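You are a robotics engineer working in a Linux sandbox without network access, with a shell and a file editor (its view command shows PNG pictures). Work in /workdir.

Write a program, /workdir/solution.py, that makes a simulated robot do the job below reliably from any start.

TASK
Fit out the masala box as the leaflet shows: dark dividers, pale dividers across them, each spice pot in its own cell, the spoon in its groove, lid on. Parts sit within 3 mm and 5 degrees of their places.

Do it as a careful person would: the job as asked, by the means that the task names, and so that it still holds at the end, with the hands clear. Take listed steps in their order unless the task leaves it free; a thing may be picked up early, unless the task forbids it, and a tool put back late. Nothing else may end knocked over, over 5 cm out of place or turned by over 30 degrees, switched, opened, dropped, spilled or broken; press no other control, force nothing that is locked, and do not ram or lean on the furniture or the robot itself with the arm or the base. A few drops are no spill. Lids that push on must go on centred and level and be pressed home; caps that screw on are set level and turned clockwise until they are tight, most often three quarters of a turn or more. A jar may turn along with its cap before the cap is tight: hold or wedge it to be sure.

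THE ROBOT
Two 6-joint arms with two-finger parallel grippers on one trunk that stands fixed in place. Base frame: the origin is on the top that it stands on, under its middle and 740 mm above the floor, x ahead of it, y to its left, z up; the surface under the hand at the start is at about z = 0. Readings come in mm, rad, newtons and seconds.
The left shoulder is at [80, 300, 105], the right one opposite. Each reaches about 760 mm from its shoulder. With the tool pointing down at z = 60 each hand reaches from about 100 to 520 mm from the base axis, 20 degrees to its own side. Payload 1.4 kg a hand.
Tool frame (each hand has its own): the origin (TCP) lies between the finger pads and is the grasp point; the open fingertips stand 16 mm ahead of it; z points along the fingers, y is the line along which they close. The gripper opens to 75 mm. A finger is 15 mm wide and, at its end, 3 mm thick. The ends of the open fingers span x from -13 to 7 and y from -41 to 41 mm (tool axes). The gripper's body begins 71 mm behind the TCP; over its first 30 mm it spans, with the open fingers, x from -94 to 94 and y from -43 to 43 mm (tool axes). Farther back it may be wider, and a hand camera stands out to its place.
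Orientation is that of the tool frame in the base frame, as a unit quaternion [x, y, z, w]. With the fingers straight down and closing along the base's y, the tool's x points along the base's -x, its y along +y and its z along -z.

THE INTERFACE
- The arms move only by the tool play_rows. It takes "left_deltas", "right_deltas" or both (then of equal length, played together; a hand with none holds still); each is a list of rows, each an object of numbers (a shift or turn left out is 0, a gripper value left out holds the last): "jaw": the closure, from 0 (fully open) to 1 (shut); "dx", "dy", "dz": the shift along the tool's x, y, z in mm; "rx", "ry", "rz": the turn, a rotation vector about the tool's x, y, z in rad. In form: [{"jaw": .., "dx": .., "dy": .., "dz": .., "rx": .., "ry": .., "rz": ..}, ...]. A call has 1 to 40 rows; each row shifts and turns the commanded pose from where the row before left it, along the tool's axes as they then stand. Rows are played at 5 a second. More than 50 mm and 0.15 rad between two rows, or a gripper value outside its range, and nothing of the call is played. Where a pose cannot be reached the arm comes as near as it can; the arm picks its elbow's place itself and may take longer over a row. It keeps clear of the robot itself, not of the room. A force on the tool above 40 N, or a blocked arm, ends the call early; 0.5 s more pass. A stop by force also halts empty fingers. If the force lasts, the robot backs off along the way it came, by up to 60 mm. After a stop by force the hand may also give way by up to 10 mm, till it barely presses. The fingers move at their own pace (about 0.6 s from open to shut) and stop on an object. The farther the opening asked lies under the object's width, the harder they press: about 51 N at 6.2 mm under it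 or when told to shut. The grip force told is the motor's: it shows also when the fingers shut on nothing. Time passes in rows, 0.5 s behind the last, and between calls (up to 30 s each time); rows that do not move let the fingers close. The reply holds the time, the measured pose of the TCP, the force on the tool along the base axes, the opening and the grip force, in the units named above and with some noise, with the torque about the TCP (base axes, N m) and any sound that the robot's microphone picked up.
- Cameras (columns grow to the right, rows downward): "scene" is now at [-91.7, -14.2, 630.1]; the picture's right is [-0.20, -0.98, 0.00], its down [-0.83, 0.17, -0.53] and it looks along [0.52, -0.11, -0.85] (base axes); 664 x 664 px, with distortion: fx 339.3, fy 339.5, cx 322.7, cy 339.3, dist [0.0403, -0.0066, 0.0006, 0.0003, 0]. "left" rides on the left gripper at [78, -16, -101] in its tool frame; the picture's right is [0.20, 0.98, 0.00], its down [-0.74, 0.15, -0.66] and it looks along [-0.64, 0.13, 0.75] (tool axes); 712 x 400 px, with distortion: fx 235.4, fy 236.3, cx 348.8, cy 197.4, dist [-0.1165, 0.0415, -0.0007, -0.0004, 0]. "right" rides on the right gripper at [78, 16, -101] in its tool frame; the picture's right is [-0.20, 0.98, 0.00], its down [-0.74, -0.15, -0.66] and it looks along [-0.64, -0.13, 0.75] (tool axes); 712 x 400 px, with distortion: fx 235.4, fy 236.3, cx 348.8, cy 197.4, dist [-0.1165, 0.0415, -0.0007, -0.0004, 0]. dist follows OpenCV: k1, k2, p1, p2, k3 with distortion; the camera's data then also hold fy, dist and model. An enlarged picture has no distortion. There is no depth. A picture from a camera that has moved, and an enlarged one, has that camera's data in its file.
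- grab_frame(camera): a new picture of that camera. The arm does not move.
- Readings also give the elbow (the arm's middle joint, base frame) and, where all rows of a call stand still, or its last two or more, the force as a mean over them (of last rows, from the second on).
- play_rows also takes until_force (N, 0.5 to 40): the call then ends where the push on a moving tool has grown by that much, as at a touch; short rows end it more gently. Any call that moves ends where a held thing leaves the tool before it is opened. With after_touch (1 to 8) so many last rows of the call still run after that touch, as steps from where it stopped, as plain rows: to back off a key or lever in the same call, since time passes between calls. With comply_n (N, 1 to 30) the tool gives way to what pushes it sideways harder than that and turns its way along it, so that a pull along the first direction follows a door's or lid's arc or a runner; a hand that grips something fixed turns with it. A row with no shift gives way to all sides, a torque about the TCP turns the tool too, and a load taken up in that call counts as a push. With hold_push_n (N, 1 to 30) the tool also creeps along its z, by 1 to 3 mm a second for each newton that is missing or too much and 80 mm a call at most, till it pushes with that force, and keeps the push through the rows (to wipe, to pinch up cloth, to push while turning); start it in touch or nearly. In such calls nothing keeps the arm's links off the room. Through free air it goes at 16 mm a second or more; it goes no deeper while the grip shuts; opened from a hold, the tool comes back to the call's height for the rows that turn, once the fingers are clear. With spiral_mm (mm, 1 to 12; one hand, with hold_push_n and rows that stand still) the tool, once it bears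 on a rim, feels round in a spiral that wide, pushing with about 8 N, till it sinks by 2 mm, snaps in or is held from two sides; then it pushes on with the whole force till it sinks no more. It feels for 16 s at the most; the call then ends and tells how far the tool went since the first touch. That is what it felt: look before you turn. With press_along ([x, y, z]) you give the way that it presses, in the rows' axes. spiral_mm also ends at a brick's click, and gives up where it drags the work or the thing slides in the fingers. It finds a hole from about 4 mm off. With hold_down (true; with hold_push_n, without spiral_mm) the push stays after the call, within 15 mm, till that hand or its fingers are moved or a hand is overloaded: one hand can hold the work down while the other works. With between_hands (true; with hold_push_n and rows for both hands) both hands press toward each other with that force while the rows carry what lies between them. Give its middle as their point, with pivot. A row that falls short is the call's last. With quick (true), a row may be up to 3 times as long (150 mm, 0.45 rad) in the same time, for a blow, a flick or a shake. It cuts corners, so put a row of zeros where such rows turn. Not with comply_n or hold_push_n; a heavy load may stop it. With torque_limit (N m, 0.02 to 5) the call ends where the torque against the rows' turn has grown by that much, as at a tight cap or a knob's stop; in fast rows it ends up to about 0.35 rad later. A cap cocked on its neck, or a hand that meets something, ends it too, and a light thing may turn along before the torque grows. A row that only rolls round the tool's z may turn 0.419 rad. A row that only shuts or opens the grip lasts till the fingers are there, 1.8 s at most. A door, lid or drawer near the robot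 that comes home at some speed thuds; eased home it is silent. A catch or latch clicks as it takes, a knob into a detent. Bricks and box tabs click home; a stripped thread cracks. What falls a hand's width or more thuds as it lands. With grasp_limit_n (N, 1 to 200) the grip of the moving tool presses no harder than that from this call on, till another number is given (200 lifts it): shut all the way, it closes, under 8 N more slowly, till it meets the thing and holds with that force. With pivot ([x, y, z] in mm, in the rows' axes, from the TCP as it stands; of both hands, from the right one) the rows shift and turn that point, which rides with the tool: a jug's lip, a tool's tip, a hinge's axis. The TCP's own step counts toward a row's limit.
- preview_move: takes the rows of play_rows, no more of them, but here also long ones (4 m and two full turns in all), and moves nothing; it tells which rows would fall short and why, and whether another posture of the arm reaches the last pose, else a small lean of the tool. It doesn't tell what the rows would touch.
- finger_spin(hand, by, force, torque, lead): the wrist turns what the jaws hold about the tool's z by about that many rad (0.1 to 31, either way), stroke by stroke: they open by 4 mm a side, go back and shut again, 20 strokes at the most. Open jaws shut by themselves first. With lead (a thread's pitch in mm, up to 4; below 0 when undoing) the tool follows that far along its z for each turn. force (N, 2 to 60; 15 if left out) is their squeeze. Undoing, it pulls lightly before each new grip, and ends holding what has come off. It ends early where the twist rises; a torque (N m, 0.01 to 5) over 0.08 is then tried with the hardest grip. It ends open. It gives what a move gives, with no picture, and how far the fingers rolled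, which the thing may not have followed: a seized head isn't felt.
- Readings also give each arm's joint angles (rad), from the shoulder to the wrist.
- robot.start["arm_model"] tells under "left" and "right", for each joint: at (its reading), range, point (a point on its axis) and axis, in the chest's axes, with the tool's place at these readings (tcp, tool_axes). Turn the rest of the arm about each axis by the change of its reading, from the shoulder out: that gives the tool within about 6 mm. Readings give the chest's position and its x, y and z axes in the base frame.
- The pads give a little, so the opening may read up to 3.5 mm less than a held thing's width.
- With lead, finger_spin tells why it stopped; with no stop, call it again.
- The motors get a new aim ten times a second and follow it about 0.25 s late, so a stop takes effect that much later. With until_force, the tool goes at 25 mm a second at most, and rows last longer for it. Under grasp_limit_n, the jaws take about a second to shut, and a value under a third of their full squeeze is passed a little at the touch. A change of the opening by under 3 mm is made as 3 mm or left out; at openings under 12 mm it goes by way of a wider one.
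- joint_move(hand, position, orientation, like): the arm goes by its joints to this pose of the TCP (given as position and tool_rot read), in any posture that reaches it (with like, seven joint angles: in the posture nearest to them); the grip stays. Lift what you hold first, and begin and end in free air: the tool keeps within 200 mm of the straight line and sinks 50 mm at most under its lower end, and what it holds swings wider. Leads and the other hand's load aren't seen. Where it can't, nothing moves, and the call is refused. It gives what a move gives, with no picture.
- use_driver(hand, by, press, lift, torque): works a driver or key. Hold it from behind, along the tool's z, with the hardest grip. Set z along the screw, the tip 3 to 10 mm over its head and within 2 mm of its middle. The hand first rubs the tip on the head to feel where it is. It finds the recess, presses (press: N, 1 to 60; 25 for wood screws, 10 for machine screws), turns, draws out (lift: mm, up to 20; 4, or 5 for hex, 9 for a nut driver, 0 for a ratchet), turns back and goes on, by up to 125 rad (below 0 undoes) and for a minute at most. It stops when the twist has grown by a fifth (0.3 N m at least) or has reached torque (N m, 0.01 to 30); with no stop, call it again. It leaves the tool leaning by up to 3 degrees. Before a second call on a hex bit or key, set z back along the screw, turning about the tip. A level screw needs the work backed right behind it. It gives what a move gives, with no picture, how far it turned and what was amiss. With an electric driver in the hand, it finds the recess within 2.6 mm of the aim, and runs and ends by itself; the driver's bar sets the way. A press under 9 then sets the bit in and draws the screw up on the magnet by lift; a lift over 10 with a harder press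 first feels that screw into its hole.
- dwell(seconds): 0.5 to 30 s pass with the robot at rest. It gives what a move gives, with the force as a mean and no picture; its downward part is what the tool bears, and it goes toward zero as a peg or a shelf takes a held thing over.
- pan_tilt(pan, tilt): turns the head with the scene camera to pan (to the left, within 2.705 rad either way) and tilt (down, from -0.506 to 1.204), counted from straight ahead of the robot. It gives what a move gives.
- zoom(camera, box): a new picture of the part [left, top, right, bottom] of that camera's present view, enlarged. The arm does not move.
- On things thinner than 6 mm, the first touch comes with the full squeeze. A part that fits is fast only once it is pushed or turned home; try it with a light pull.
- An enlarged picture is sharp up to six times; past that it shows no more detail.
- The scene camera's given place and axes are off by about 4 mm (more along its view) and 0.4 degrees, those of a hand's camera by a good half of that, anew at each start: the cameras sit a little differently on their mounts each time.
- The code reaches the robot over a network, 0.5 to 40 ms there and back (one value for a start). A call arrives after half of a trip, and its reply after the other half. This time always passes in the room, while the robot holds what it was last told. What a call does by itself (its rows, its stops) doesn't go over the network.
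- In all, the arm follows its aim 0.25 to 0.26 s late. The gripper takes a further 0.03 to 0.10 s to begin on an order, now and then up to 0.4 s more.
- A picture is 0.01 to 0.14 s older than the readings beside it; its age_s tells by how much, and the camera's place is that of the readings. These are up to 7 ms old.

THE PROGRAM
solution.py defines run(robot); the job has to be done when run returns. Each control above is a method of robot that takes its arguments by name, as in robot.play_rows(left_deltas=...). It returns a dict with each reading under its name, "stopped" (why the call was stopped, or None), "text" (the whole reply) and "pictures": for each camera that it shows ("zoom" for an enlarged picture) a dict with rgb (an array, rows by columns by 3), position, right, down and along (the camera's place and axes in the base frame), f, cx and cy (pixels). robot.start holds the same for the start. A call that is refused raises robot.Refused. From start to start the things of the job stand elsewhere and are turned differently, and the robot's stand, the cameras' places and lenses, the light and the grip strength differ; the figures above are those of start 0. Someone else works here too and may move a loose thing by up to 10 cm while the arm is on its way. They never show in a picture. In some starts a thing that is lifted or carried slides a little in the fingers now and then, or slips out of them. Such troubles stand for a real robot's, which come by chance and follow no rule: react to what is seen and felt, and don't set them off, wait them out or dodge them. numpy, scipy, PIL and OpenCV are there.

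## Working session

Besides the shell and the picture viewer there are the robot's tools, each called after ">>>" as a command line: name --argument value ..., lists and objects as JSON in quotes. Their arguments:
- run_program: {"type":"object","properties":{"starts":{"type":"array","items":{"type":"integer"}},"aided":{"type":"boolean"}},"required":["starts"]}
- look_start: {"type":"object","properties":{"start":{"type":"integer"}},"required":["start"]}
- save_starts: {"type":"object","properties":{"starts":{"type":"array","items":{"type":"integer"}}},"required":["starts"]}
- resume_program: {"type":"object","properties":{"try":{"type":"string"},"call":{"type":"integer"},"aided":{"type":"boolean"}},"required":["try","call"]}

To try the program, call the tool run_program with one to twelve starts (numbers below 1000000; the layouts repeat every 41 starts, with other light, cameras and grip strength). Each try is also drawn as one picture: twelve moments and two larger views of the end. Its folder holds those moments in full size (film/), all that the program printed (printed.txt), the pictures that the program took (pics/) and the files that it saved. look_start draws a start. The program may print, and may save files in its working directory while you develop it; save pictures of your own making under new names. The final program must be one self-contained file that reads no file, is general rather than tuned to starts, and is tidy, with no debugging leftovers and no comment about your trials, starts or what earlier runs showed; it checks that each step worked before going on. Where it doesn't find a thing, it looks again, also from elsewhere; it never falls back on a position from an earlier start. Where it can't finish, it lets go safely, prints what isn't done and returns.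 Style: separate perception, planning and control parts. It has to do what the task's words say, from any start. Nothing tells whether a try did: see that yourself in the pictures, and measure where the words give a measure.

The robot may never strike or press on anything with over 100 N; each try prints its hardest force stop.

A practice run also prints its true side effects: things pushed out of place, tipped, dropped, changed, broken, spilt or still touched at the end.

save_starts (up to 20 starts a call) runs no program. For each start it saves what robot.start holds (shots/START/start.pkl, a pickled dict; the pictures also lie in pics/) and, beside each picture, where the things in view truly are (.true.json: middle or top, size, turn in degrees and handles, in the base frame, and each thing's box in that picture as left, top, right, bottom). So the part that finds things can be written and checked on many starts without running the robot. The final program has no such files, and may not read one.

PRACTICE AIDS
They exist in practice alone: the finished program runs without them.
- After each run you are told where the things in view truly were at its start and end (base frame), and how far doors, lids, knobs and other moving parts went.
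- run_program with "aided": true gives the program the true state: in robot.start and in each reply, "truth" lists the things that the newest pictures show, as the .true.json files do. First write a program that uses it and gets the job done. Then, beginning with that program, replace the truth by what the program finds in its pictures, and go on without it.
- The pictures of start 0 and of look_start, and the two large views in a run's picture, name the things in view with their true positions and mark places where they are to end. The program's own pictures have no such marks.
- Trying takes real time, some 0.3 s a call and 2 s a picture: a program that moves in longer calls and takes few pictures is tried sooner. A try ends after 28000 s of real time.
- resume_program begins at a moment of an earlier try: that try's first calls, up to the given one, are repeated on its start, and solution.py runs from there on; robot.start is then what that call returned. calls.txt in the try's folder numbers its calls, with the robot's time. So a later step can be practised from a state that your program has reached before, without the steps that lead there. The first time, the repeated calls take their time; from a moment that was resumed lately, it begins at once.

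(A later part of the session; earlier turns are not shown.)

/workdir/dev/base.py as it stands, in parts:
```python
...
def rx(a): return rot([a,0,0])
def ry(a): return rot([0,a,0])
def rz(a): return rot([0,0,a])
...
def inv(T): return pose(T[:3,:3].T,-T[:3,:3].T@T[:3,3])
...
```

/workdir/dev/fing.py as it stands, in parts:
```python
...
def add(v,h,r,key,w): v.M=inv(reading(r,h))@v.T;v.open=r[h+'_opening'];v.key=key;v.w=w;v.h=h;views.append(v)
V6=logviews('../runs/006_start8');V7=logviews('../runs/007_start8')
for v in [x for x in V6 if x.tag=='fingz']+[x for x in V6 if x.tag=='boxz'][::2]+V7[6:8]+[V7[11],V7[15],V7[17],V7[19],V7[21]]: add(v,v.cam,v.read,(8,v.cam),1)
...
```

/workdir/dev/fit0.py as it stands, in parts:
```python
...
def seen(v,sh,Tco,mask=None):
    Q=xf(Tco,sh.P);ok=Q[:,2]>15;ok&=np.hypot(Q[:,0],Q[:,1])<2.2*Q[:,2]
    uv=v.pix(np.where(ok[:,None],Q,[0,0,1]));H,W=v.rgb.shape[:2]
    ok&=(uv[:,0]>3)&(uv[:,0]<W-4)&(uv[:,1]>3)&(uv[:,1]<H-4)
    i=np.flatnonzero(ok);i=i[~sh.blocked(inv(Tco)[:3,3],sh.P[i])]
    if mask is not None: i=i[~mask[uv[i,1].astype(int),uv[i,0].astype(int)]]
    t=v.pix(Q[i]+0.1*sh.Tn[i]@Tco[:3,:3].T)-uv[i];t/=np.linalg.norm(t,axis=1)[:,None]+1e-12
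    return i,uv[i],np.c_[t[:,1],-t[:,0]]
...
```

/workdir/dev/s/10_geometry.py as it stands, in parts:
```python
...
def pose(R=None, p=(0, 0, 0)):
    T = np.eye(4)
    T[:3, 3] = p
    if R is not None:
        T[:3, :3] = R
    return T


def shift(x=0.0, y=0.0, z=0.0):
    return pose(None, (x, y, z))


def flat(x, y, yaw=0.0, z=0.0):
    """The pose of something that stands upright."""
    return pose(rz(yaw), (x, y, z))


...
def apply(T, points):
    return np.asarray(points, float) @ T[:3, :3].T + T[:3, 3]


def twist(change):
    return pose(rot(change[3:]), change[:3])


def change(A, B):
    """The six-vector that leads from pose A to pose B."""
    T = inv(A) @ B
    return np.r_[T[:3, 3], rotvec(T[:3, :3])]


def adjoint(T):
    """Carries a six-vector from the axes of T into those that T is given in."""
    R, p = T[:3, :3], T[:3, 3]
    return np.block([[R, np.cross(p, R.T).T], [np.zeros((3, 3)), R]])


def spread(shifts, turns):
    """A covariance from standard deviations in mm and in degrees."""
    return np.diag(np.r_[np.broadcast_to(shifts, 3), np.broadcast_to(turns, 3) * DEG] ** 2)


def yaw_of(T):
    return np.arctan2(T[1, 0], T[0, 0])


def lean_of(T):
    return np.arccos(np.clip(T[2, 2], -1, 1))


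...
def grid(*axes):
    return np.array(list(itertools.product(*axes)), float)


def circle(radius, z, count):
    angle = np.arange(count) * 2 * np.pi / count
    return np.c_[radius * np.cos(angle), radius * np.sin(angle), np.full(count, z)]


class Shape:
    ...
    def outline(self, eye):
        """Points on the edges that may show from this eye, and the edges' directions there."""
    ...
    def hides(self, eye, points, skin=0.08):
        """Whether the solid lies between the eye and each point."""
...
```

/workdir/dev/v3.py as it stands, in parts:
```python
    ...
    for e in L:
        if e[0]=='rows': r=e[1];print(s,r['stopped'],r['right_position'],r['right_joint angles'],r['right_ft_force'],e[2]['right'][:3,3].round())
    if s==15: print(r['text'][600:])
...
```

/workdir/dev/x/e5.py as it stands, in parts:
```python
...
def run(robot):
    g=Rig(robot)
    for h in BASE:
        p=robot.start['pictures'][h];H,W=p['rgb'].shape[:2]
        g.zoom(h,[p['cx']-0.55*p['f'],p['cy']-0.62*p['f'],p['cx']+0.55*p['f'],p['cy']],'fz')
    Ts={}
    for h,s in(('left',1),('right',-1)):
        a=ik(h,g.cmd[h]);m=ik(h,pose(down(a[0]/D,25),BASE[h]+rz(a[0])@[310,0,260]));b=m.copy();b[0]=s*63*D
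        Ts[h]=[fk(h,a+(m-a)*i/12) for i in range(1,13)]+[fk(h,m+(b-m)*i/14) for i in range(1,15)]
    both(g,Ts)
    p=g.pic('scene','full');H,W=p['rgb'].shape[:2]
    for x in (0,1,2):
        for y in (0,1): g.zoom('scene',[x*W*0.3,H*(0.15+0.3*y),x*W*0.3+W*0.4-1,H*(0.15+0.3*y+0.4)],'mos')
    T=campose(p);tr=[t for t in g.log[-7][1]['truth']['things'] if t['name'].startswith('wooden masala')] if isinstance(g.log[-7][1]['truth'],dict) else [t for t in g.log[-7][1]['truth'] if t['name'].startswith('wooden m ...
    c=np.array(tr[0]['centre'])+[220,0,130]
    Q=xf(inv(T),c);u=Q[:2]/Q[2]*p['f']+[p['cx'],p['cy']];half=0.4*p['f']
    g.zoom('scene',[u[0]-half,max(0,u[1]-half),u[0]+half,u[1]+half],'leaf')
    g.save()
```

View /workdir/dev/a.png

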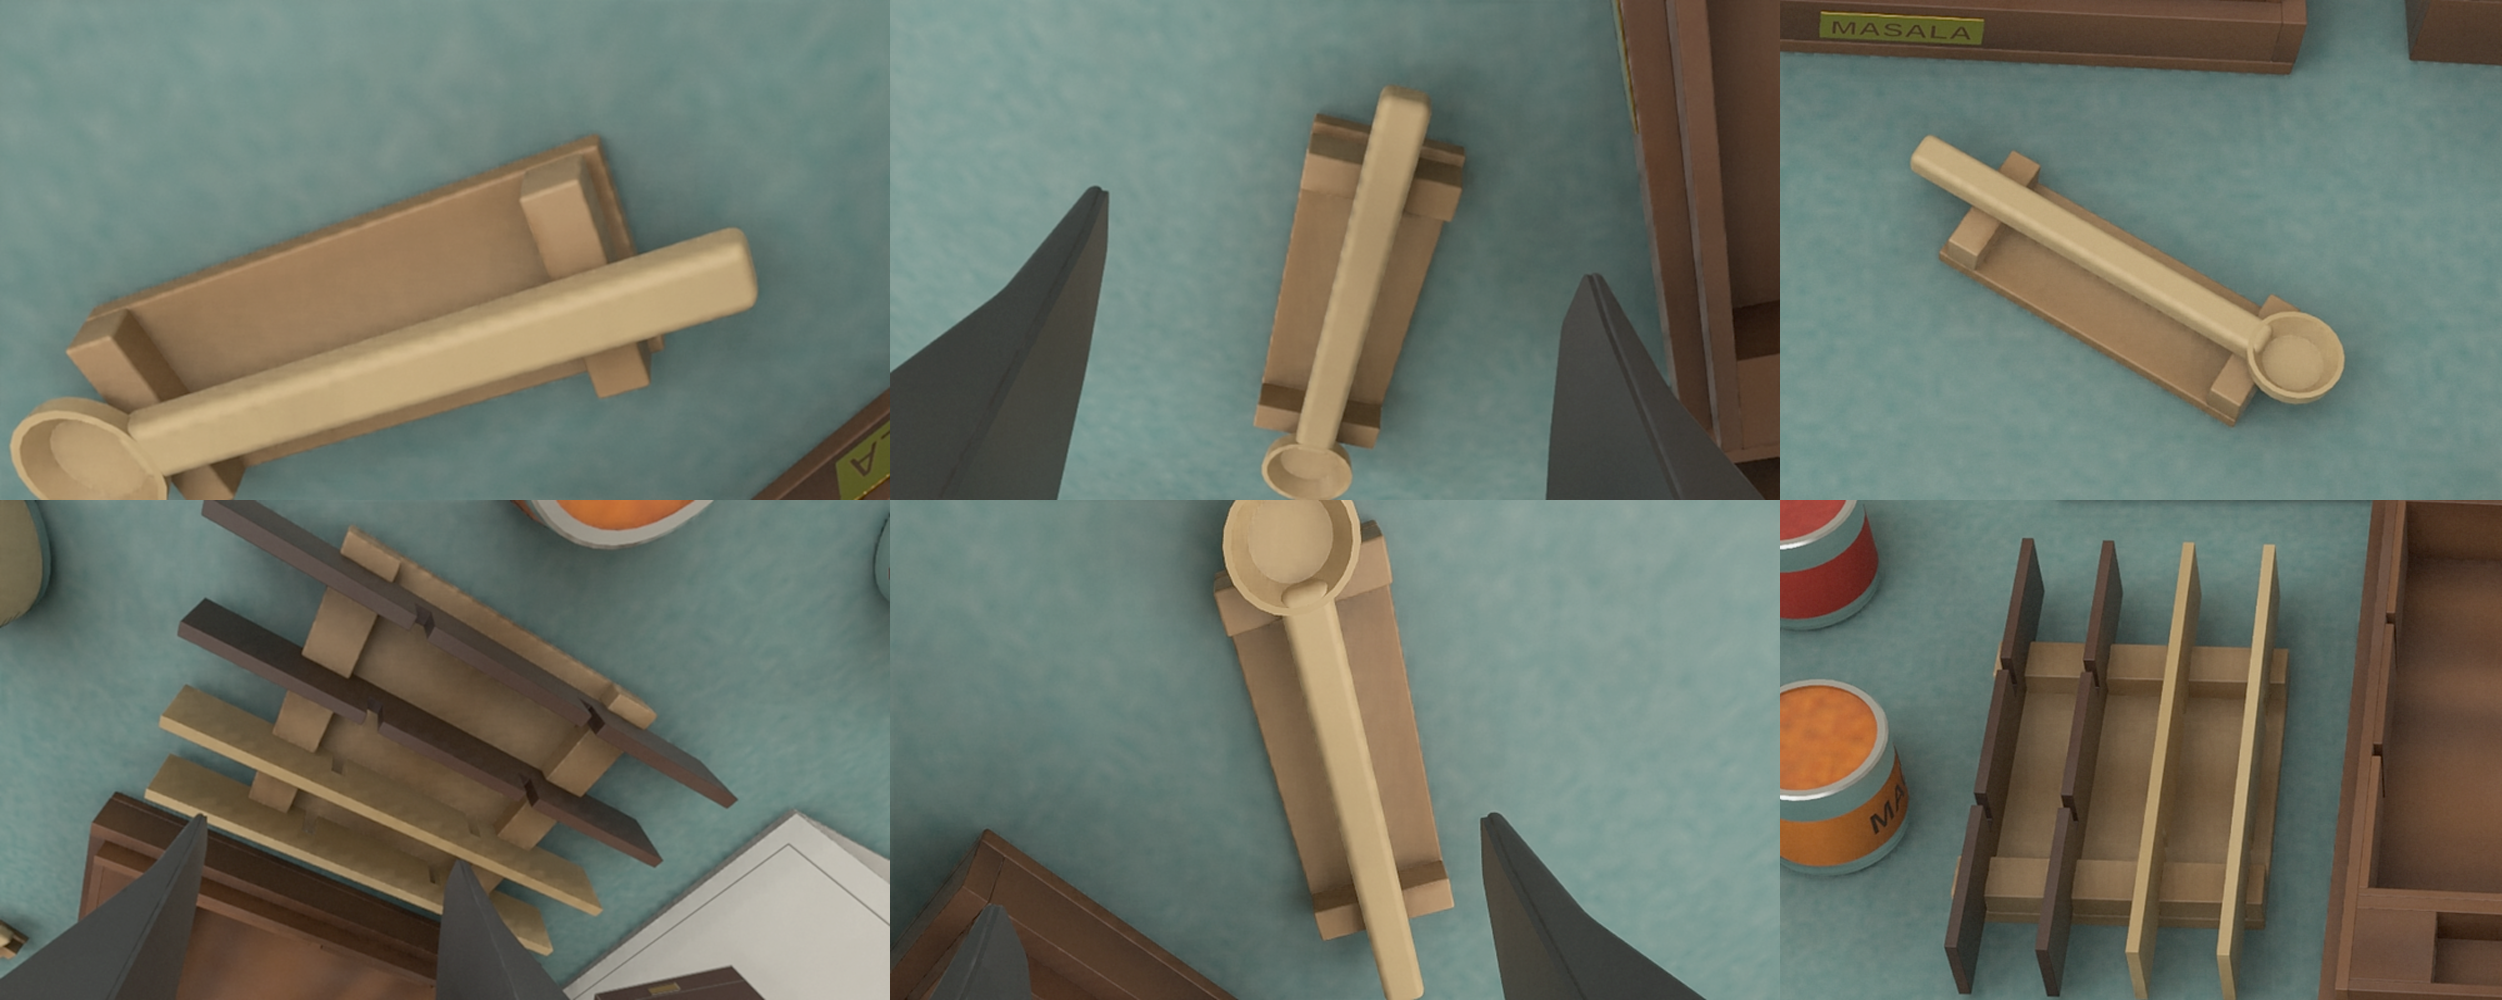

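```bash
cd /workdir/dev; cat > s/30_arms.py <<'E'

# ======================================================================================
# The arms: kinematics, bulk, and the model of what their readings leave out
# ======================================================================================

BASES = {"left": np.array([60.0, 300.0, 0.0]), "right": np.array([60.0, -300.0, 0.0])}
SHOULDER, UPPER_ARM, FOREARM, WRIST = np.array([20.0, 0, 105]), 264.0, np.array([245.0, 0, 60]), 74.0
WRIST_IN_TOOL = np.array([-44.0, 0, -166.3])
TOOL_AXES = np.array([[0, 0, 1.0], [0, 1, 0], [-1, 0, 0]])
JOINT_LOW = np.array([-2.5, -1.45, 0.42, -1.53, -1.53, -2.05])
JOINT_HIGH = np.array([2.5, 2.0, 3.0, 1.53, 1.53, 2.05])
FULL_OPENING, FINGERTIP = 75.0, 16.0


def pointing(heading, tilt=0.0):
    """The tool's axes with the fingers down, then tilted out towards the heading."""
    return rz(heading) @ ry(np.pi - tilt)


def joints_for(hand, tool):
    """The joint angles that put the tool at this pose, or None."""
    centre = apply(tool, WRIST_IN_TOOL) - BASES[hand]
    swing = np.arctan2(centre[1], centre[0])
    M = rz(-swing) @ tool[:3, :3] @ TOOL_AXES.T
    pitch = np.arctan2(-M[2, 0], M[0, 0])
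    out = np.hypot(*centre[:2]) - WRIST * np.cos(pitch) - SHOULDER[0]
    up = centre[2] + WRIST * np.sin(pitch) - SHOULDER[2]
    forearm = np.linalg.norm(FOREARM)
    cosine = (out ** 2 + up ** 2 - UPPER_ARM ** 2 - forearm ** 2) / (2 * UPPER_ARM * forearm)
    if abs(cosine) > 1:
        return None
    bend = np.arccos(cosine)
    shoulder = np.arctan2(out, up) - np.arctan2(forearm * np.sin(bend), UPPER_ARM + forearm * cosine)
    elbow = bend + np.arctan2(FOREARM[2], FOREARM[0])
    return np.array([swing, shoulder, elbow, pitch - shoulder - elbow + np.pi / 2,
                     np.arcsin(np.clip(M[1, 0], -1, 1)), np.arctan2(-M[1, 2], M[1, 1])])


def joint_room(q):
    """How far the joints are from their limits."""
    return -1.0 if q is None else min((q - JOINT_LOW).min(), (JOINT_HIGH - q).min())


def links(hand, q):
    """The places of shoulder, elbow and wrist, and the tool's pose."""
    R = rz(q[0])
    shoulder = BASES[hand] + R @ SHOULDER
    R = R @ ry(q[1])
    elbow = shoulder + R[:, 2] * UPPER_ARM
    R = R @ ry(q[2] - np.pi / 2)
    wrist = elbow + R @ FOREARM
    R = R @ ry(q[3])
    centre = wrist + R[:, 0] * WRIST
    R = R @ rz(q[4]) @ rx(q[5]) @ TOOL_AXES
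    return shoulder, elbow, wrist, pose(R, centre - R @ WRIST_IN_TOOL)


def tool_at(hand, q):
    return links(hand, q)[3]


def finger_points(opening):
    """Points on both fingers' surfaces, in the tool's frame."""
    points = []
    for z, back, thick in ((16, -5, 3), (9, -10, 4.5), (1, -16, 6), (-11, -26, 9), (-24, -38, 14),
                           (-40, -52, 19), (-55, -65, 25)):
        for x, y in ((8, 0), (8, thick), (back / 2, 0.8 * thick), (back, 0), (back, 0.5 * thick)):
            points += [(x, side * (opening / 2 + y), z) for side in (-1, 1)]
    return np.array(points, float)


def body_balls(hand):
    """Balls (x, y, z, radius) that cover the gripper's body and camera, in the tool's frame."""
    side = -1 if hand == "left" else 1
    body = np.c_[grid((-78, -37, 4), (-30, 0, 30), (-82, -108)), np.full(18, 19.0)]
    return np.vstack([body, [(82, 17 * side, -105, 23), (50, 10 * side, -120, 18), (20, 0, -128, 18),
                             (-44, 0, -130, 42), (*WRIST_IN_TOOL, 46)]])


def arm_balls(hand, q):
    """Balls that cover the links, from the upper arm to the wrist."""
    shoulder, elbow, wrist, _ = links(hand, q)
    knee = elbow + rz(q[0]) @ ry(q[1] + q[2] - np.pi / 2) @ (60, 0, 60)
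    upper = [(*(shoulder + (elbow - shoulder) * t), r) for t, r in ((0.3, 40), (0.55, 42), (0.8, 55), (1, 58))]
    lower = [(*(knee + (wrist - knee) * t), r) for t, r in ((0, 52), (0.33, 42), (0.66, 42), (1, 48))]
    return np.array(upper + lower)


class ArmModel:
    """What one arm's readings leave out, learnt from what its camera sees.

    The unknowns are an offset of each joint, the give of shoulder, elbow and wrist under the
    arm's weight, and a shift of the base against the scene camera's view.
    """

    PLAY = spread(0.6, 0.12)

    def __init__(self, hand):
        self.hand = hand
        self.values = np.zeros(12)
        self.cov = np.diag(np.r_[np.array([1.5, 1.5, 1.5, 2.5, 2.5, 2.5, 0.7, 0.7, 0.4]) * DEG, 5, 5, 3] ** 2)

    def _offsets(self, q, values):
        shoulder, elbow, wrist, tool = links(self.hand, q)
        weight, outward = apply(tool, (-30, 0, -110)), rz(q[0])[:, 0]
        levers = np.array([(weight - joint) @ outward for joint in (shoulder, elbow, wrist)]) / (300, 300, 100)
        return values[:6] + np.r_[0, values[6:9] * levers, 0, 0]

    def _true(self, q, values):
        return shift(*values[9:]) @ tool_at(self.hand, q + self._offsets(q, values))

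    def true(self, q):
        """Where the tool truly is when the joints read q."""
        return self._true(q, self.values)

    def joints(self, tool):
        """What the joints read when the tool truly is at this pose, or None."""
        q = joints_for(self.hand, shift(*-self.values[9:]) @ tool)
        return q if q is None else q - self._offsets(q - self._offsets(q, self.values), self.values)

    def _slopes(self, q):
        here = self.true(q)
        return np.array([change(here, self._true(q, self.values + step)) for step in 1e-3 * np.eye(12)]).T / 1e-3

    def doubt(self, q):
        """The covariance of the tool's true pose, in the tool's axes."""
        slopes = self._slopes(q)
        return slopes @ self.cov @ slopes.T + self.PLAY

    def learn(self, q, known, seen, noise):
        """Takes in that a thing whose pose is known, to the given covariance, appeared at the pose seen."""
        carry = adjoint(inv(known) @ self.true(q))
        H = carry @ self._slopes(q)
        S = H @ self.cov @ H.T + noise + carry @ self.PLAY @ carry.T
        miss = -change(known, seen)
        surprise = miss @ np.linalg.solve(S, miss)
        if surprise < 60:
            gain = self.cov @ H.T @ np.linalg.inv(S)
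            self.values += gain @ miss
            self.cov -= gain @ H @ self.cov
        return surprise < 60

E
cat > s/40_fitting.py <<'E'

# ======================================================================================
# Perception: pictures, and fitting the parts' edges to them
# ======================================================================================

def camera_pose(picture):
    axes = np.array([picture["right"], picture["down"], picture["along"]]).T
    return pose(Rotation.from_matrix(axes).as_matrix(), picture["position"])


class Lens:
    def __init__(self, picture):
        self.size = np.array(picture["rgb"].shape[1::-1])
        self.f = np.array([picture["f"], picture.get("fy", picture["f"])])
        self.centre = np.array([picture["cx"], picture["cy"]])
        self.dist = np.array(picture.get("dist", np.zeros(5)), float)

    def pixels(self, points):
        """Pixels of points in the camera's axes; those behind or beside it land far outside."""
        x, y = np.moveaxis(points[..., :2] / np.maximum(points[..., 2:], 1e-3), -1, 0)
        k1, k2, p1, p2, k3 = self.dist
        r = np.minimum(x * x + y * y, 5.0)
        gain = 1 + r * (k1 + r * (k2 + r * k3))
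        bent = np.stack([x * gain + 2 * p1 * x * y + p2 * (r + 2 * x * x),
                         y * gain + 2 * p2 * x * y + p1 * (r + 2 * y * y)], -1)
        return np.where(points[..., 2:] > 5, np.clip(bent * self.f + self.centre, -9999, 9999), -9999.0)

    def rays(self, pixels):
        K = np.array([[self.f[0], 0, self.centre[0]], [0, self.f[1], self.centre[1]], [0, 0, 1]])
        plane = cv2.undistortPoints(np.array(pixels, float)[:, None], K, self.dist)[:, 0]
        return np.c_[plane, np.ones(len(plane))]

    def shows(self, pixels, border=4):
        return ((pixels > border) & (pixels < self.size - 1 - border)).all(-1)


def chroma(logs):
    """Red and blue against green, which the light's strength does not change."""
    return logs[..., [0, 2]] - logs[..., 1:2]


def sample(image, pixels):
    pixels = pixels.astype(np.float32)
    values = cv2.remap(image, pixels[..., 0], pixels[..., 1], cv2.INTER_LINEAR, borderMode=cv2.BORDER_REPLICATE)
    return values.reshape(*pixels.shape[:2], -1)


class View:
    """A picture, the pose of its camera, and a mask of where the robot is in the way."""

    def __init__(self, picture, camera, table_chroma=None):
        self.lens, self.camera = Lens(picture), camera
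        self.logs = cv2.GaussianBlur(np.log(picture["rgb"].astype(np.float32) + 8), (0, 0), 0.6)
        self.covered = np.zeros(self.logs.shape[:2], np.uint8)
        if table_chroma is not None:
            self.mark_table(table_chroma)

    def mark_table(self, table_chroma):
        """Rates each pixel from 0, the table's colour, to 1, that of something else."""
        unlike = np.linalg.norm(chroma(cv2.GaussianBlur(self.logs, (0, 0), 0.7)) - table_chroma, axis=-1)
        self.foreign = np.clip((unlike - 0.14) / 0.22, 0, 1).astype(np.float32)

    def project(self, points):
        return self.lens.pixels(apply(inv(self.camera), points))

    def on_level(self, pixels, z=0.0):
        """The points at height z that these pixels show."""
        rays = self.lens.rays(pixels) @ self.camera[:3, :3].T
        return self.camera[:3, 3] + rays * ((z - self.camera[2, 3]) / np.minimum(rays[:, 2:], -1e-3))

    def cover(self, points, margin=3.0):
        """Masks the convex hull of these points."""
        local = apply(inv(self.camera), points)
        pixels = self.lens.pixels(local[local[:, 2] > 5])
        if len(pixels) >= 3:
            hull = cv2.convexHull(np.round(pixels).astype(np.int32))
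            cv2.fillConvexPoly(self.covered, hull, 1)
            cv2.polylines(self.covered, [hull], True, 1, max(1, int(2 * margin)))

    def open_at(self, pixels):
        inside = self.lens.shows(pixels)
        column, row = np.moveaxis(np.where(inside[..., None], pixels, 0).astype(int), -1, 0)
        return inside & (self.covered[row, column] == 0)


def hidden_by(solids, eye, points, skin=0.08):
    """Whether any of the solids, each a shape and its pose, hides each point from the eye."""
    hidden = np.zeros(len(points), bool)
    for shape, T in solids:
        back = inv(T)
        hidden |= shape.hides(apply(back, eye), apply(back, points), skin)
    return hidden


def edge_peaks(image, pixels, normals, reach, stride, polarity=None, count=4):
    """The strongest steps of an image along each normal: their offsets in pixels and their sizes."""
    offsets = np.arange(-reach - 2, reach + 3) * stride
    line = pixels[:, None] + offsets[:, None] * normals[:, None]
    along = (normals[:, ::-1] * (-stride, stride))[:, None]
    profile = sum(sample(image, line + k * along) for k in range(-2, 3)) / 5
    step = profile[:, 2:] - profile[:, :-2]
    size = np.linalg.norm(step, axis=2) if polarity is None else step[..., 0] * polarity[:, None]
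    before, here, after = size[:, :-2], size[:, 1:-1], size[:, 2:]
    peak = (here > before) & (here >= after) & (here > 0)
    between_pixels = np.where(peak, 0.5 * (before - after) / np.minimum(before - 2 * here + after, -1e-9), 0)
    best = np.argsort(-here * peak, axis=1)[:, :count]
    return (np.take_along_axis(offsets[2:-2] + stride * between_pixels, best, 1),
            np.take_along_axis(here * peak, best, 1))


class Fit:
    """Finds the pose of a rigid group of parts from their edges in one or more views.

    parts are shapes with their poses in the group's frame, others are solids that stand around.
    guess and cov tell what is known beforehand. The result is in pose; score tells from 0 to 1
    how well the edges were met, count how many points of them were in view, and noise is the
    covariance that the pictures alone leave.
    """

    def __init__(self, views, parts, guess, cov, others=(), starts=120):
        self.views, self.parts, self.others = views, parts, list(others)
        self.guess, self.cov, self.pose = guess, cov, guess
        self.score, self.count, self.noise = 0.0, 0, cov
        self.random = np.random.default_rng(0)
        for by_silhouette, search, tries in self._stages(starts):
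            if not self._step(by_silhouette, search, tries):
                return

    def _stages(self, starts):
        """Silhouettes against the table lead from a rough guess; all the edges finish."""
        search = self.cov
        if self._swing(search) > 7:
            for _ in range(2):
                yield True, search, starts
                search = search / 6
        while self._swing(search) > 4:
            search = search / 2
        yield False, search, starts
        yield False, search / 16, starts // 6
        yield False, search / 100, 1

    def _swing(self, cov):
        """By how many pixels the edges move, typically, within this covariance."""
        slopes = [self._edges(view, 150)[3] for view in self.views]
        return max((np.sqrt(np.mean((J @ cov * J).sum(1))) for J in slopes if len(J)), default=0.0)

    def _solids(self):
        return [(shape, self.pose @ T) for shape, T in self.parts] + self.others

    def _edges(self, view, most):
        """The edge points in view: pixels, normals, and how each moves along its normal with the pose."""
        eye, points, tangents = view.camera[:3, 3], [], []
        for shape, T in self.parts:
            p, t = shape.outline(apply(inv(self.pose @ T), eye))
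            points.append(apply(T, p))
            tangents.append(t @ T[:3, :3].T)
        points, tangents = np.vstack(points), np.vstack(tangents)
        to_camera = inv(view.camera) @ self.pose
        keep = np.flatnonzero(view.open_at(view.lens.pixels(apply(to_camera, points))))
        keep = self.random.permutation(keep)[:3 * most]
        keep = keep[~hidden_by(self._solids(), eye, apply(self.pose, points[keep]))][:most]
        points, tangents = points[keep], tangents[keep]
        pixels = view.lens.pixels(apply(to_camera, points))
        moves = np.stack([view.lens.pixels(apply(to_camera, points + 0.01 * axis)) - pixels
                          for axis in np.eye(3)], 1) / 0.01
        along = np.einsum("ni,nij->nj", tangents, moves)
        normals = along[:, ::-1] * (1, -1) / (np.linalg.norm(along, axis=1)[:, None] + 1e-9)
        slopes = np.einsum("nij,nj->ni", moves, normals)
        return points, pixels, normals, np.c_[slopes, np.cross(points, slopes)]

    def _matches(self, view, by_silhouette, search, most):
        """For each edge point in view: its slopes, and the offsets and worth of the steps it may lie on."""
        _, pixels, normals, J = self._edges(view, 3 * most if by_silhouette else most)
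        if len(J) < 4:
            return None
        reach = 3 * np.sqrt(np.percentile((J @ search * J).sum(1), 90)) + 3
        if not by_silhouette:
            offsets, sizes = edge_peaks(view.logs, pixels, normals, int(min(reach, 18)), 1, count=5)
            return J, offsets, sizes ** 2 / (sizes ** 2 + 0.06 ** 2)
        gap = max(2.0, view.lens.f[0] / 300)
        behind, ahead = (hidden_by(self._solids(), view.camera[:3, 3], view.on_level(pixels + s * gap * normals, 0.2), 0)
                         for s in (-1, 1))
        rim = behind != ahead
        if rim.sum() < 4:
            return None
        stride = max(1.0, reach / 30)
        image = cv2.GaussianBlur(view.foreign, (0, 0), 0.6 * stride)
        offsets, sizes = edge_peaks(image, pixels[rim], normals[rim], int(reach / stride), stride,
                                    np.where(ahead[rim], 1, -1), 5)
        return J[rim], offsets, sizes ** 2 / (sizes ** 2 + 0.2 ** 2)

    def _step(self, by_silhouette, search, tries):
        """Slides the edges onto the pictures' steps from many starts and keeps the best outcome."""
        found = [self._matches(view, by_silhouette, search, 350 if tries > 1 else 1500) for view in self.views]
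        found = [match for match in found if match]
        if not found:
            return by_silhouette
        J, offsets, worth = (np.vstack(part) for part in zip(*found))
        prior, so_far = np.linalg.inv(self.cov), change(self.guess, self.pose)
        moves = self.random.normal(size=(tries, 6)) @ np.linalg.cholesky(search).T * 1.2
        moves[0] = 0
        swing = np.sqrt(np.mean((J @ search * J).sum(1)))
        finest = max(2.0, swing / 6) if by_silhouette else 1.0
        products = (J[:, :, None] * J[:, None]).reshape(len(J), 36)
        for width in np.geomspace(max(swing / 1.5, finest), finest, 7):
            misses = offsets - (moves @ J.T)[..., None]
            weights = worth / (1 + (misses / width) ** 2) ** 2
            nearest = weights.argmax(2)[..., None]
            weights, misses = (np.take_along_axis(part, nearest, 2)[..., 0] for part in (weights, misses))
            trust = min(1.0, 300 / len(J)) / width ** 2
            information = trust * (weights @ products).reshape(-1, 6, 6)
            pull = trust * (weights * misses) @ J - (so_far + moves) @ prior
            moves += np.linalg.solve(information + prior, pull[..., None])[..., 0]
        total = so_far + moves
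        best = np.argmax(weights.mean(1) - 0.002 * (total @ prior * total).sum(1))
        self.pose = self.pose @ twist(moves[best])
        self.score, self.count = weights[best].mean(), len(J)
        self.noise = np.linalg.inv(information[best] + 1e-4 * prior)
        return True

E
cat > build.sh <<'E'
#!/bin/sh
cd /workdir/dev; cat s/*.py > sol.py
E
chmod +x build.sh; ./build.sh
cat > tt.py <<'E'
import pickle,time,sys,json
from sol import *
np.set_printoptions(precision=2,suppress=True,linewidth=170)
def gam(im,g=0.6): return (255*(im/255.)**g).astype(np.uint8)
def save(n,im): cv2.imwrite(n,im[:,:,::-1])
def logs(run):
    L=pickle.load(open(run+'/e.pkl','rb'));o=[]
    for e in L[1:]:
        for c,p in e[1].get('pictures',{}).items():
            o.append(dict(p=p,cam=e[1].get('cam',c),tag=e[0],read=e[3],truth=e[1].get('truth')))
    return L[0][1],o
def reading(r,h): return pose(Rotation.from_quat(r[h+'_tool_rot']).as_matrix(),r[h+'_position'])
def draw(fit,k=0,sc=1,col=(0,255,0),im=None):
    v=fit.views[k]
    if im is None:
        im=gam(np.clip(np.exp(v.logs)-8,0,255));im[v.covered>0]//=2
        im=cv2.resize(im,None,fx=sc,fy=sc,interpolation=cv2.INTER_CUBIC)
    for p in fit._edges(v,3000)[1]: cv2.circle(im,tuple((((p+.5)*sc-.5)*16).astype(int)),12,col,-1,cv2.LINE_AA,4)
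    return im
def tile(ims,n,size=None):
    H=max(i.shape[0] for i in ims);W=max(i.shape[1] for i in ims);o=np.zeros((H*((len(ims)+n-1)//n),W*n,3),np.uint8)
    for k,i in enumerate(ims): o[k//n*H:k//n*H+i.shape[0],k%n*W:k%n*W+i.shape[1]]=i
    return o if size is None else cv2.resize(o,None,fx=size,fy=size,interpolation=cv2.INTER_AREA)
def xyz(T): return np.r_[T[:3,3],yaw_of(T)/DEG,lean_of(T)/DEG]
E
cat > u1.py <<'E'
from tt import *
st,V=logs('../runs/006_start8')
print([(i,v['cam'],v['tag']) for i,v in enumerate(V)])
B=flat(427.5,-51.8,-92.96*DEG)
v=View(st['pictures']['scene'],camera_pose(st['pictures']['scene']));tc=np.median(chroma(v.logs[380:420,320:380]).reshape(-1,2),0);print(tc)
M={h:ArmModel(h) for h in HANDS};ims=[]
for v in V:
    if v['tag']!='box': continue
    h=v['cam'];R=reading(v['read'],h);q=joints_for(h,R);mount=inv(R)@camera_pose(v['p'])
    m=M[h] if sys.argv[1]=='learn' else ArmModel(h)
    T=m.true(q);w=View(v['p'],T@mount,tc);F=finger_points(75)
    for s in(-1,1): w.cover(apply(T,F[F[:,1]*s>0]))
    w.cover(apply(T,grid((-94,20),(-50,50),(-58,-100))))
    A=adjoint(inv(B)@T);t=time.time();f=Fit([w],[(BOX,np.eye(4))],B,A@m.doubt(q)@A.T+spread(1,.2))
    ok=m.learn(q,B,f.pose,f.noise+spread(2,.25))
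    print(h,round(time.time()-t,2),round(f.score,2),f.count,change(B,f.pose)/[1,1,1,DEG,DEG,DEG],np.sqrt(np.diag(f.noise))/[1,1,1,DEG,DEG,DEG],ok);ims.append(draw(f))
save('a.png',tile(ims[:9],3,.9))
E
python3 u1.py fresh; python3 u1.py learn
```

```text
[(0, 'right', 'fing'), (1, 'right', 'fingz'), (2, 'right', 'fing'), (3, 'right', 'fingz'), (4, 'right', 'fing'), (5, 'right', 'fingz'), (6, 'right', 'fing'), (7, 'right', 'fingz'), (8, 'right', 'box'), (9, 'right', 'boxz'), (10, 'right', 'box'), (11, 'right', 'boxz'), (12, 'right', 'box'), (13, 'right', 'boxz'), (14, 'right', 'box'), (15, 'right', 'boxz'), (16, 'right', 'box'), (17, 'right', 'boxz'), (18, 'right', 'box'), (19, 'right', 'boxz'), (20, 'right', 'box'), (21, 'right', 'boxz'), (22, 'right', 'box'), (23, 'right', 'boxz'), (24, 'right', 'box'), (25, 'right', 'boxz'), (26, 'left', 'box'), (27, 'left', 'boxz'), (28, 'left', 'box'), (29, 'left', 'boxz'), (30, 'left', 'box'), (31, 'left', 'boxz'), (32, 'left', 'box'), (33, 'left', 'boxz'), (34, 'left', 'box'), (35, 'left', 'boxz'), (36, 'left', 'box'), (37, 'left', 'boxz'), (38, 'left', 'box'), (39, 'left', 'boxz'), (40, 'scene', 'pic'), (41, 'scene', 'zoom'), (42, 'scene', 'zoom')]
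[-0.28 -0.06]
right 0.11 0.77 815 [-3.77  3.46  0.22  0.86  0.64 -1.1 ] [0.09 0.11 0.14 0.1  0.2  0.07] True
right 0.1 0.69 909 [-6.2   2.85  0.4   1.24  0.9  -0.87] [0.14 0.1  0.18 0.16 0.15 0.09] True
right 0.1 0.75 773 [-6.08  1.07  0.96  1.26  1.06 -0.95] [0.15 0.09 0.18 0.17 0.16 0.1 ] True
right 0.09 0.75 738 [-2.75  4.34 -0.12  1.1   0.46 -0.87] [0.12 0.1  0.14 0.13 0.15 0.07] True
right 0.08 0.7 597 [-8.75  3.1   1.69  0.91  1.15 -0.87] [0.19 0.18 0.26 0.22 0.21 0.15] True
right 0.09 0.76 846 [-3.6   2.17 -0.19  1.2   0.65 -0.85] [0.11 0.09 0.26 0.15 0.18 0.05] True
right 0.08 0.78 610 [-4.21  1.78  0.95  1.39  0.99 -0.56] [0.2  0.19 0.37 0.18 0.32 0.11] True
right 0.09 0.28 681 [-8.09 26.06 39.6   5.85  3.16 -3.03] [0.15 0.12 0.15 0.12 0.11 0.1 ] True
right 0.08 0.73 580 [-6.56  2.33  1.02  1.04  0.88 -1.  ] [0.12 0.12 0.09 0.09 0.17 0.09] True
left 0.08 0.76 723 [ 2.66 21.15 -4.91  2.89  0.41  3.57] [0.32 0.19 0.42 0.13 0.14 0.07] True
left 0.08 0.67 464 [11.57 11.11  2.6   2.64 -1.34  3.51] [0.54 0.19 0.65 0.25 0.4  0.21] True
left 0.1 0.72 1136 [17.05  7.03  4.12  2.21 -1.4   3.59] [0.19 0.09 0.26 0.16 0.14 0.08] True
left 0.1 0.4 1056 [ 7.28  7.31 24.16  2.12 -2.45  3.66] [0.21 0.12 0.23 0.19 0.14 0.1 ] True
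left 0.08 0.66 666 [17.95 13.4   6.74  2.7  -2.52  3.96] [0.09 0.22 0.22 0.15 0.17 0.1 ] True
left 0.09 0.61 998 [10.63 -2.96  8.38  1.91 -3.03  3.94] [0.09 0.32 0.25 0.1  0.14 0.06] True
left 0.05 0.61 265 [ 0.46  1.49 20.85 -0.74 -5.12  1.3 ] [0.79 0.43 1.45 0.66 0.24 0.23] True
[(0, 'right', 'fing'), (1, 'right', 'fingz'), (2, 'right', 'fing'), (3, 'right', 'fingz'), (4, 'right', 'fing'), (5, 'right', 'fingz'), (6, 'right', 'fing'), (7, 'right', 'fingz'), (8, 'right', 'box'), (9, 'right', 'boxz'), (10, 'right', 'box'), (11, 'right', 'boxz'), (12, 'right', 'box'), (13, 'right', 'boxz'), (14, 'right', 'box'), (15, 'right', 'boxz'), (16, 'right', 'box'), (17, 'right', 'boxz'), (18, 'right', 'box'), (19, 'right', 'boxz'), (20, 'right', 'box'), (21, 'right', 'boxz'), (22, 'right', 'box'), (23, 'right', 'boxz'), (24, 'right', 'box'), (25, 'right', 'boxz'), (26, 'left', 'box'), (27, 'left', 'boxz'), (28, 'left', 'box'), (29, 'left', 'boxz'), (30, 'left', 'box'), (31, 'left', 'boxz'), (32, 'left', 'box'), (33, 'left', 'boxz'), (34, 'left', 'box'), (35, 'left', 'boxz'), (36, 'left', 'box'), (37, 'left', 'boxz'), (38, 'left', 'box'), (39, 'left', 'boxz'), (40, 'scene', 'pic'), (41, 'scene', 'zoom'), (42, 'scene', 'zoom')]
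[-0.28 -0.06]
right 0.1 0.77 815 [-3.77  3.46  0.22  0.86  0.64 -1.1 ] [0.09 0.11 0.14 0.1  0.2  0.07] True
right 0.05 0.68 909 [-2.76  0.11  0.    0.54  0.36  0.22] [0.14 0.1  0.18 0.16 0.15 0.09] True
right 0.05 0.75 773 [-1.5  -0.83  0.74  0.36  0.22  0.01] [0.15 0.09 0.18 0.17 0.16 0.1 ] True
right 0.05 0.75 736 [ 1.78 -0.14 -0.85 -0.15 -0.2   0.06] [0.12 0.1  0.14 0.13 0.15 0.07] True
right 0.04 0.7 597 [-2.98 -0.11  0.72 -0.02  0.21 -0.01] [0.19 0.18 0.26 0.22 0.21 0.15] True
right 0.05 0.76 846 [ 0.54 -0.85 -0.56  0.08  0.01  0.05] [0.11 0.09 0.26 0.15 0.18 0.05] True
right 0.04 0.78 614 [-0.24 -1.24 -0.12  0.22  0.08  0.24] [0.2  0.19 0.36 0.18 0.32 0.11] True
right 0.05 0.76 737 [-2.15 -0.32  0.52  0.15  0.19 -0.13] [0.12 0.08 0.09 0.11 0.08 0.08] True
right 0.05 0.74 580 [-0.87  0.18  0.18 -0.1  -0.05 -0.09] [0.12 0.12 0.09 0.09 0.17 0.09] True
left 0.09 0.76 723 [ 2.66 21.15 -4.91  2.89  0.41  3.57] [0.32 0.19 0.42 0.13 0.14 0.07] True
left 0.04 0.64 470 [ 8.17 -5.66  2.81  0.35 -0.52 -0.09] [0.57 0.19 0.57 0.24 0.35 0.21] True
left 0.05 0.72 1136 [ 4.37 -0.21  3.63  0.2  -0.4   0.04] [0.19 0.09 0.26 0.16 0.14 0.08] True
left 0.05 0.71 1084 [ 3.61 -3.06  3.21  0.1  -0.22 -0.02] [0.15 0.09 0.17 0.16 0.11 0.08] True
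left 0.05 0.52 662 [-3.78  0.61  0.95 -0.1  -0.08  0.36] [0.1  0.32 0.27 0.19 0.21 0.12] True
left 0.05 0.6 999 [ 3.83  3.97  3.95  0.13 -0.36  0.28] [0.1  0.34 0.26 0.1  0.14 0.06] True
left 0.03 0.69 237 [ 1.3   0.11 -0.32  0.33 -0.19 -0.32] [1.04 0.48 1.59 0.6  0.24 0.22] True
```

```bash
cd /workdir/dev; cat > u2.py <<'E'
from tt import *
import collections
S=[0,2,4,12,15,17,25,28,29,35,37,39]
C=collections.defaultdict(list)
for s in S:
    st,V=logs(f'../runs/009_start{s}')
    full=[v for v in V if v['tag']=='full'][0];tr=full['truth'];tr=tr['things'] if isinstance(tr,dict) else tr
    v=View(full['p'],camera_pose(full['p']))
    P=np.c_[grid(np.arange(100,700,10),np.arange(-400,500,10)),np.zeros(5400)]
    L=sample(v.logs,v.project(P)[None])[0];c=chroma(L);m=np.median(c[c[:,0]<-.15],0);tl=np.median(L[c[:,0]<-.15],0);C['table'].append(np.r_[m,tl[1]])
    for t in tr:
        n=t['name'];X=flat(*t['centre'][:2],t['yaw']*DEG)
        if 'pot' in n: P=circle(5,42,12);n=n.split()[0]
        elif n.startswith('wooden masala'): P=grid([-40,0,40],[-20,20,60],[6])
        elif 'lid' in n: P=grid([-91,91],[-50,0,50],[30])
        elif 'spoon' in n and 'rest' not in n: P=grid([-30,0,20],[0],[16])
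        else: continue
        c=np.median(sample(v.logs,v.project(apply(X,P))[None])[0],0);C[n].append(np.r_[chroma(c),c[1]-tl[1]])
for n,a in C.items(): a=np.array(a);print(n[:14].ljust(14),len(a),np.median(a,0),a.min(0),a.max(0))
E
python3 u2.py
```

```text
table          12 [-0.28 -0.05  4.77] [-0.31 -0.08  4.59] [-0.24 -0.03  4.86]
wooden masala  12 [ 0.39 -0.31 -0.69] [ 0.37 -0.36 -0.82] [ 0.43 -0.27 -0.62]
yellow         11 [ 0.29 -1.39  0.22] [ 0.08 -1.61  0.15] [ 0.32 -0.19  0.27]
red            11 [ 1.07 -0.14 -0.79] [-0.02 -0.18 -0.84] [ 1.09 -0.03  0.33]
black          12 [ 0.09 -0.06 -0.78] [ 0.02 -0.1  -0.94] [ 0.11 -0.02  0.3 ]
white          12 [ 0.02 -0.05  0.49] [-0.01 -0.09 -0.91] [ 0.04 -0.03  0.6 ]
brown          12 [ 0.33 -0.35 -0.48] [ 0.2  -0.4  -0.62] [ 0.36 -0.15 -0.21]
orange         12 [ 0.69 -0.72 -0.21] [-0.01 -0.79 -0.78] [ 0.73 -0.05 -0.01]
pink           12 [ 0.63  0.19 -0.2 ] [ 0.02 -0.03 -0.73] [ 0.66  0.23 -0.11]
beige          12 [ 0.12 -0.3   0.29] [ 0.01 -0.35 -0.67] [ 0.15 -0.04  0.42]
little wooden  12 [ 0.17 -0.34  0.19] [ 0.08 -0.46 -0.35] [ 0.27 -0.29  0.32]
glazed masala  12 [ 0.35 -0.29 -0.7 ] [-0.2  -0.33 -0.95] [ 0.37 -0.07 -0.44]
green          11 [-0.22 -0.71  0.08] [-0.25 -0.77 -0.19] [-0.16 -0.49  0.14]
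```

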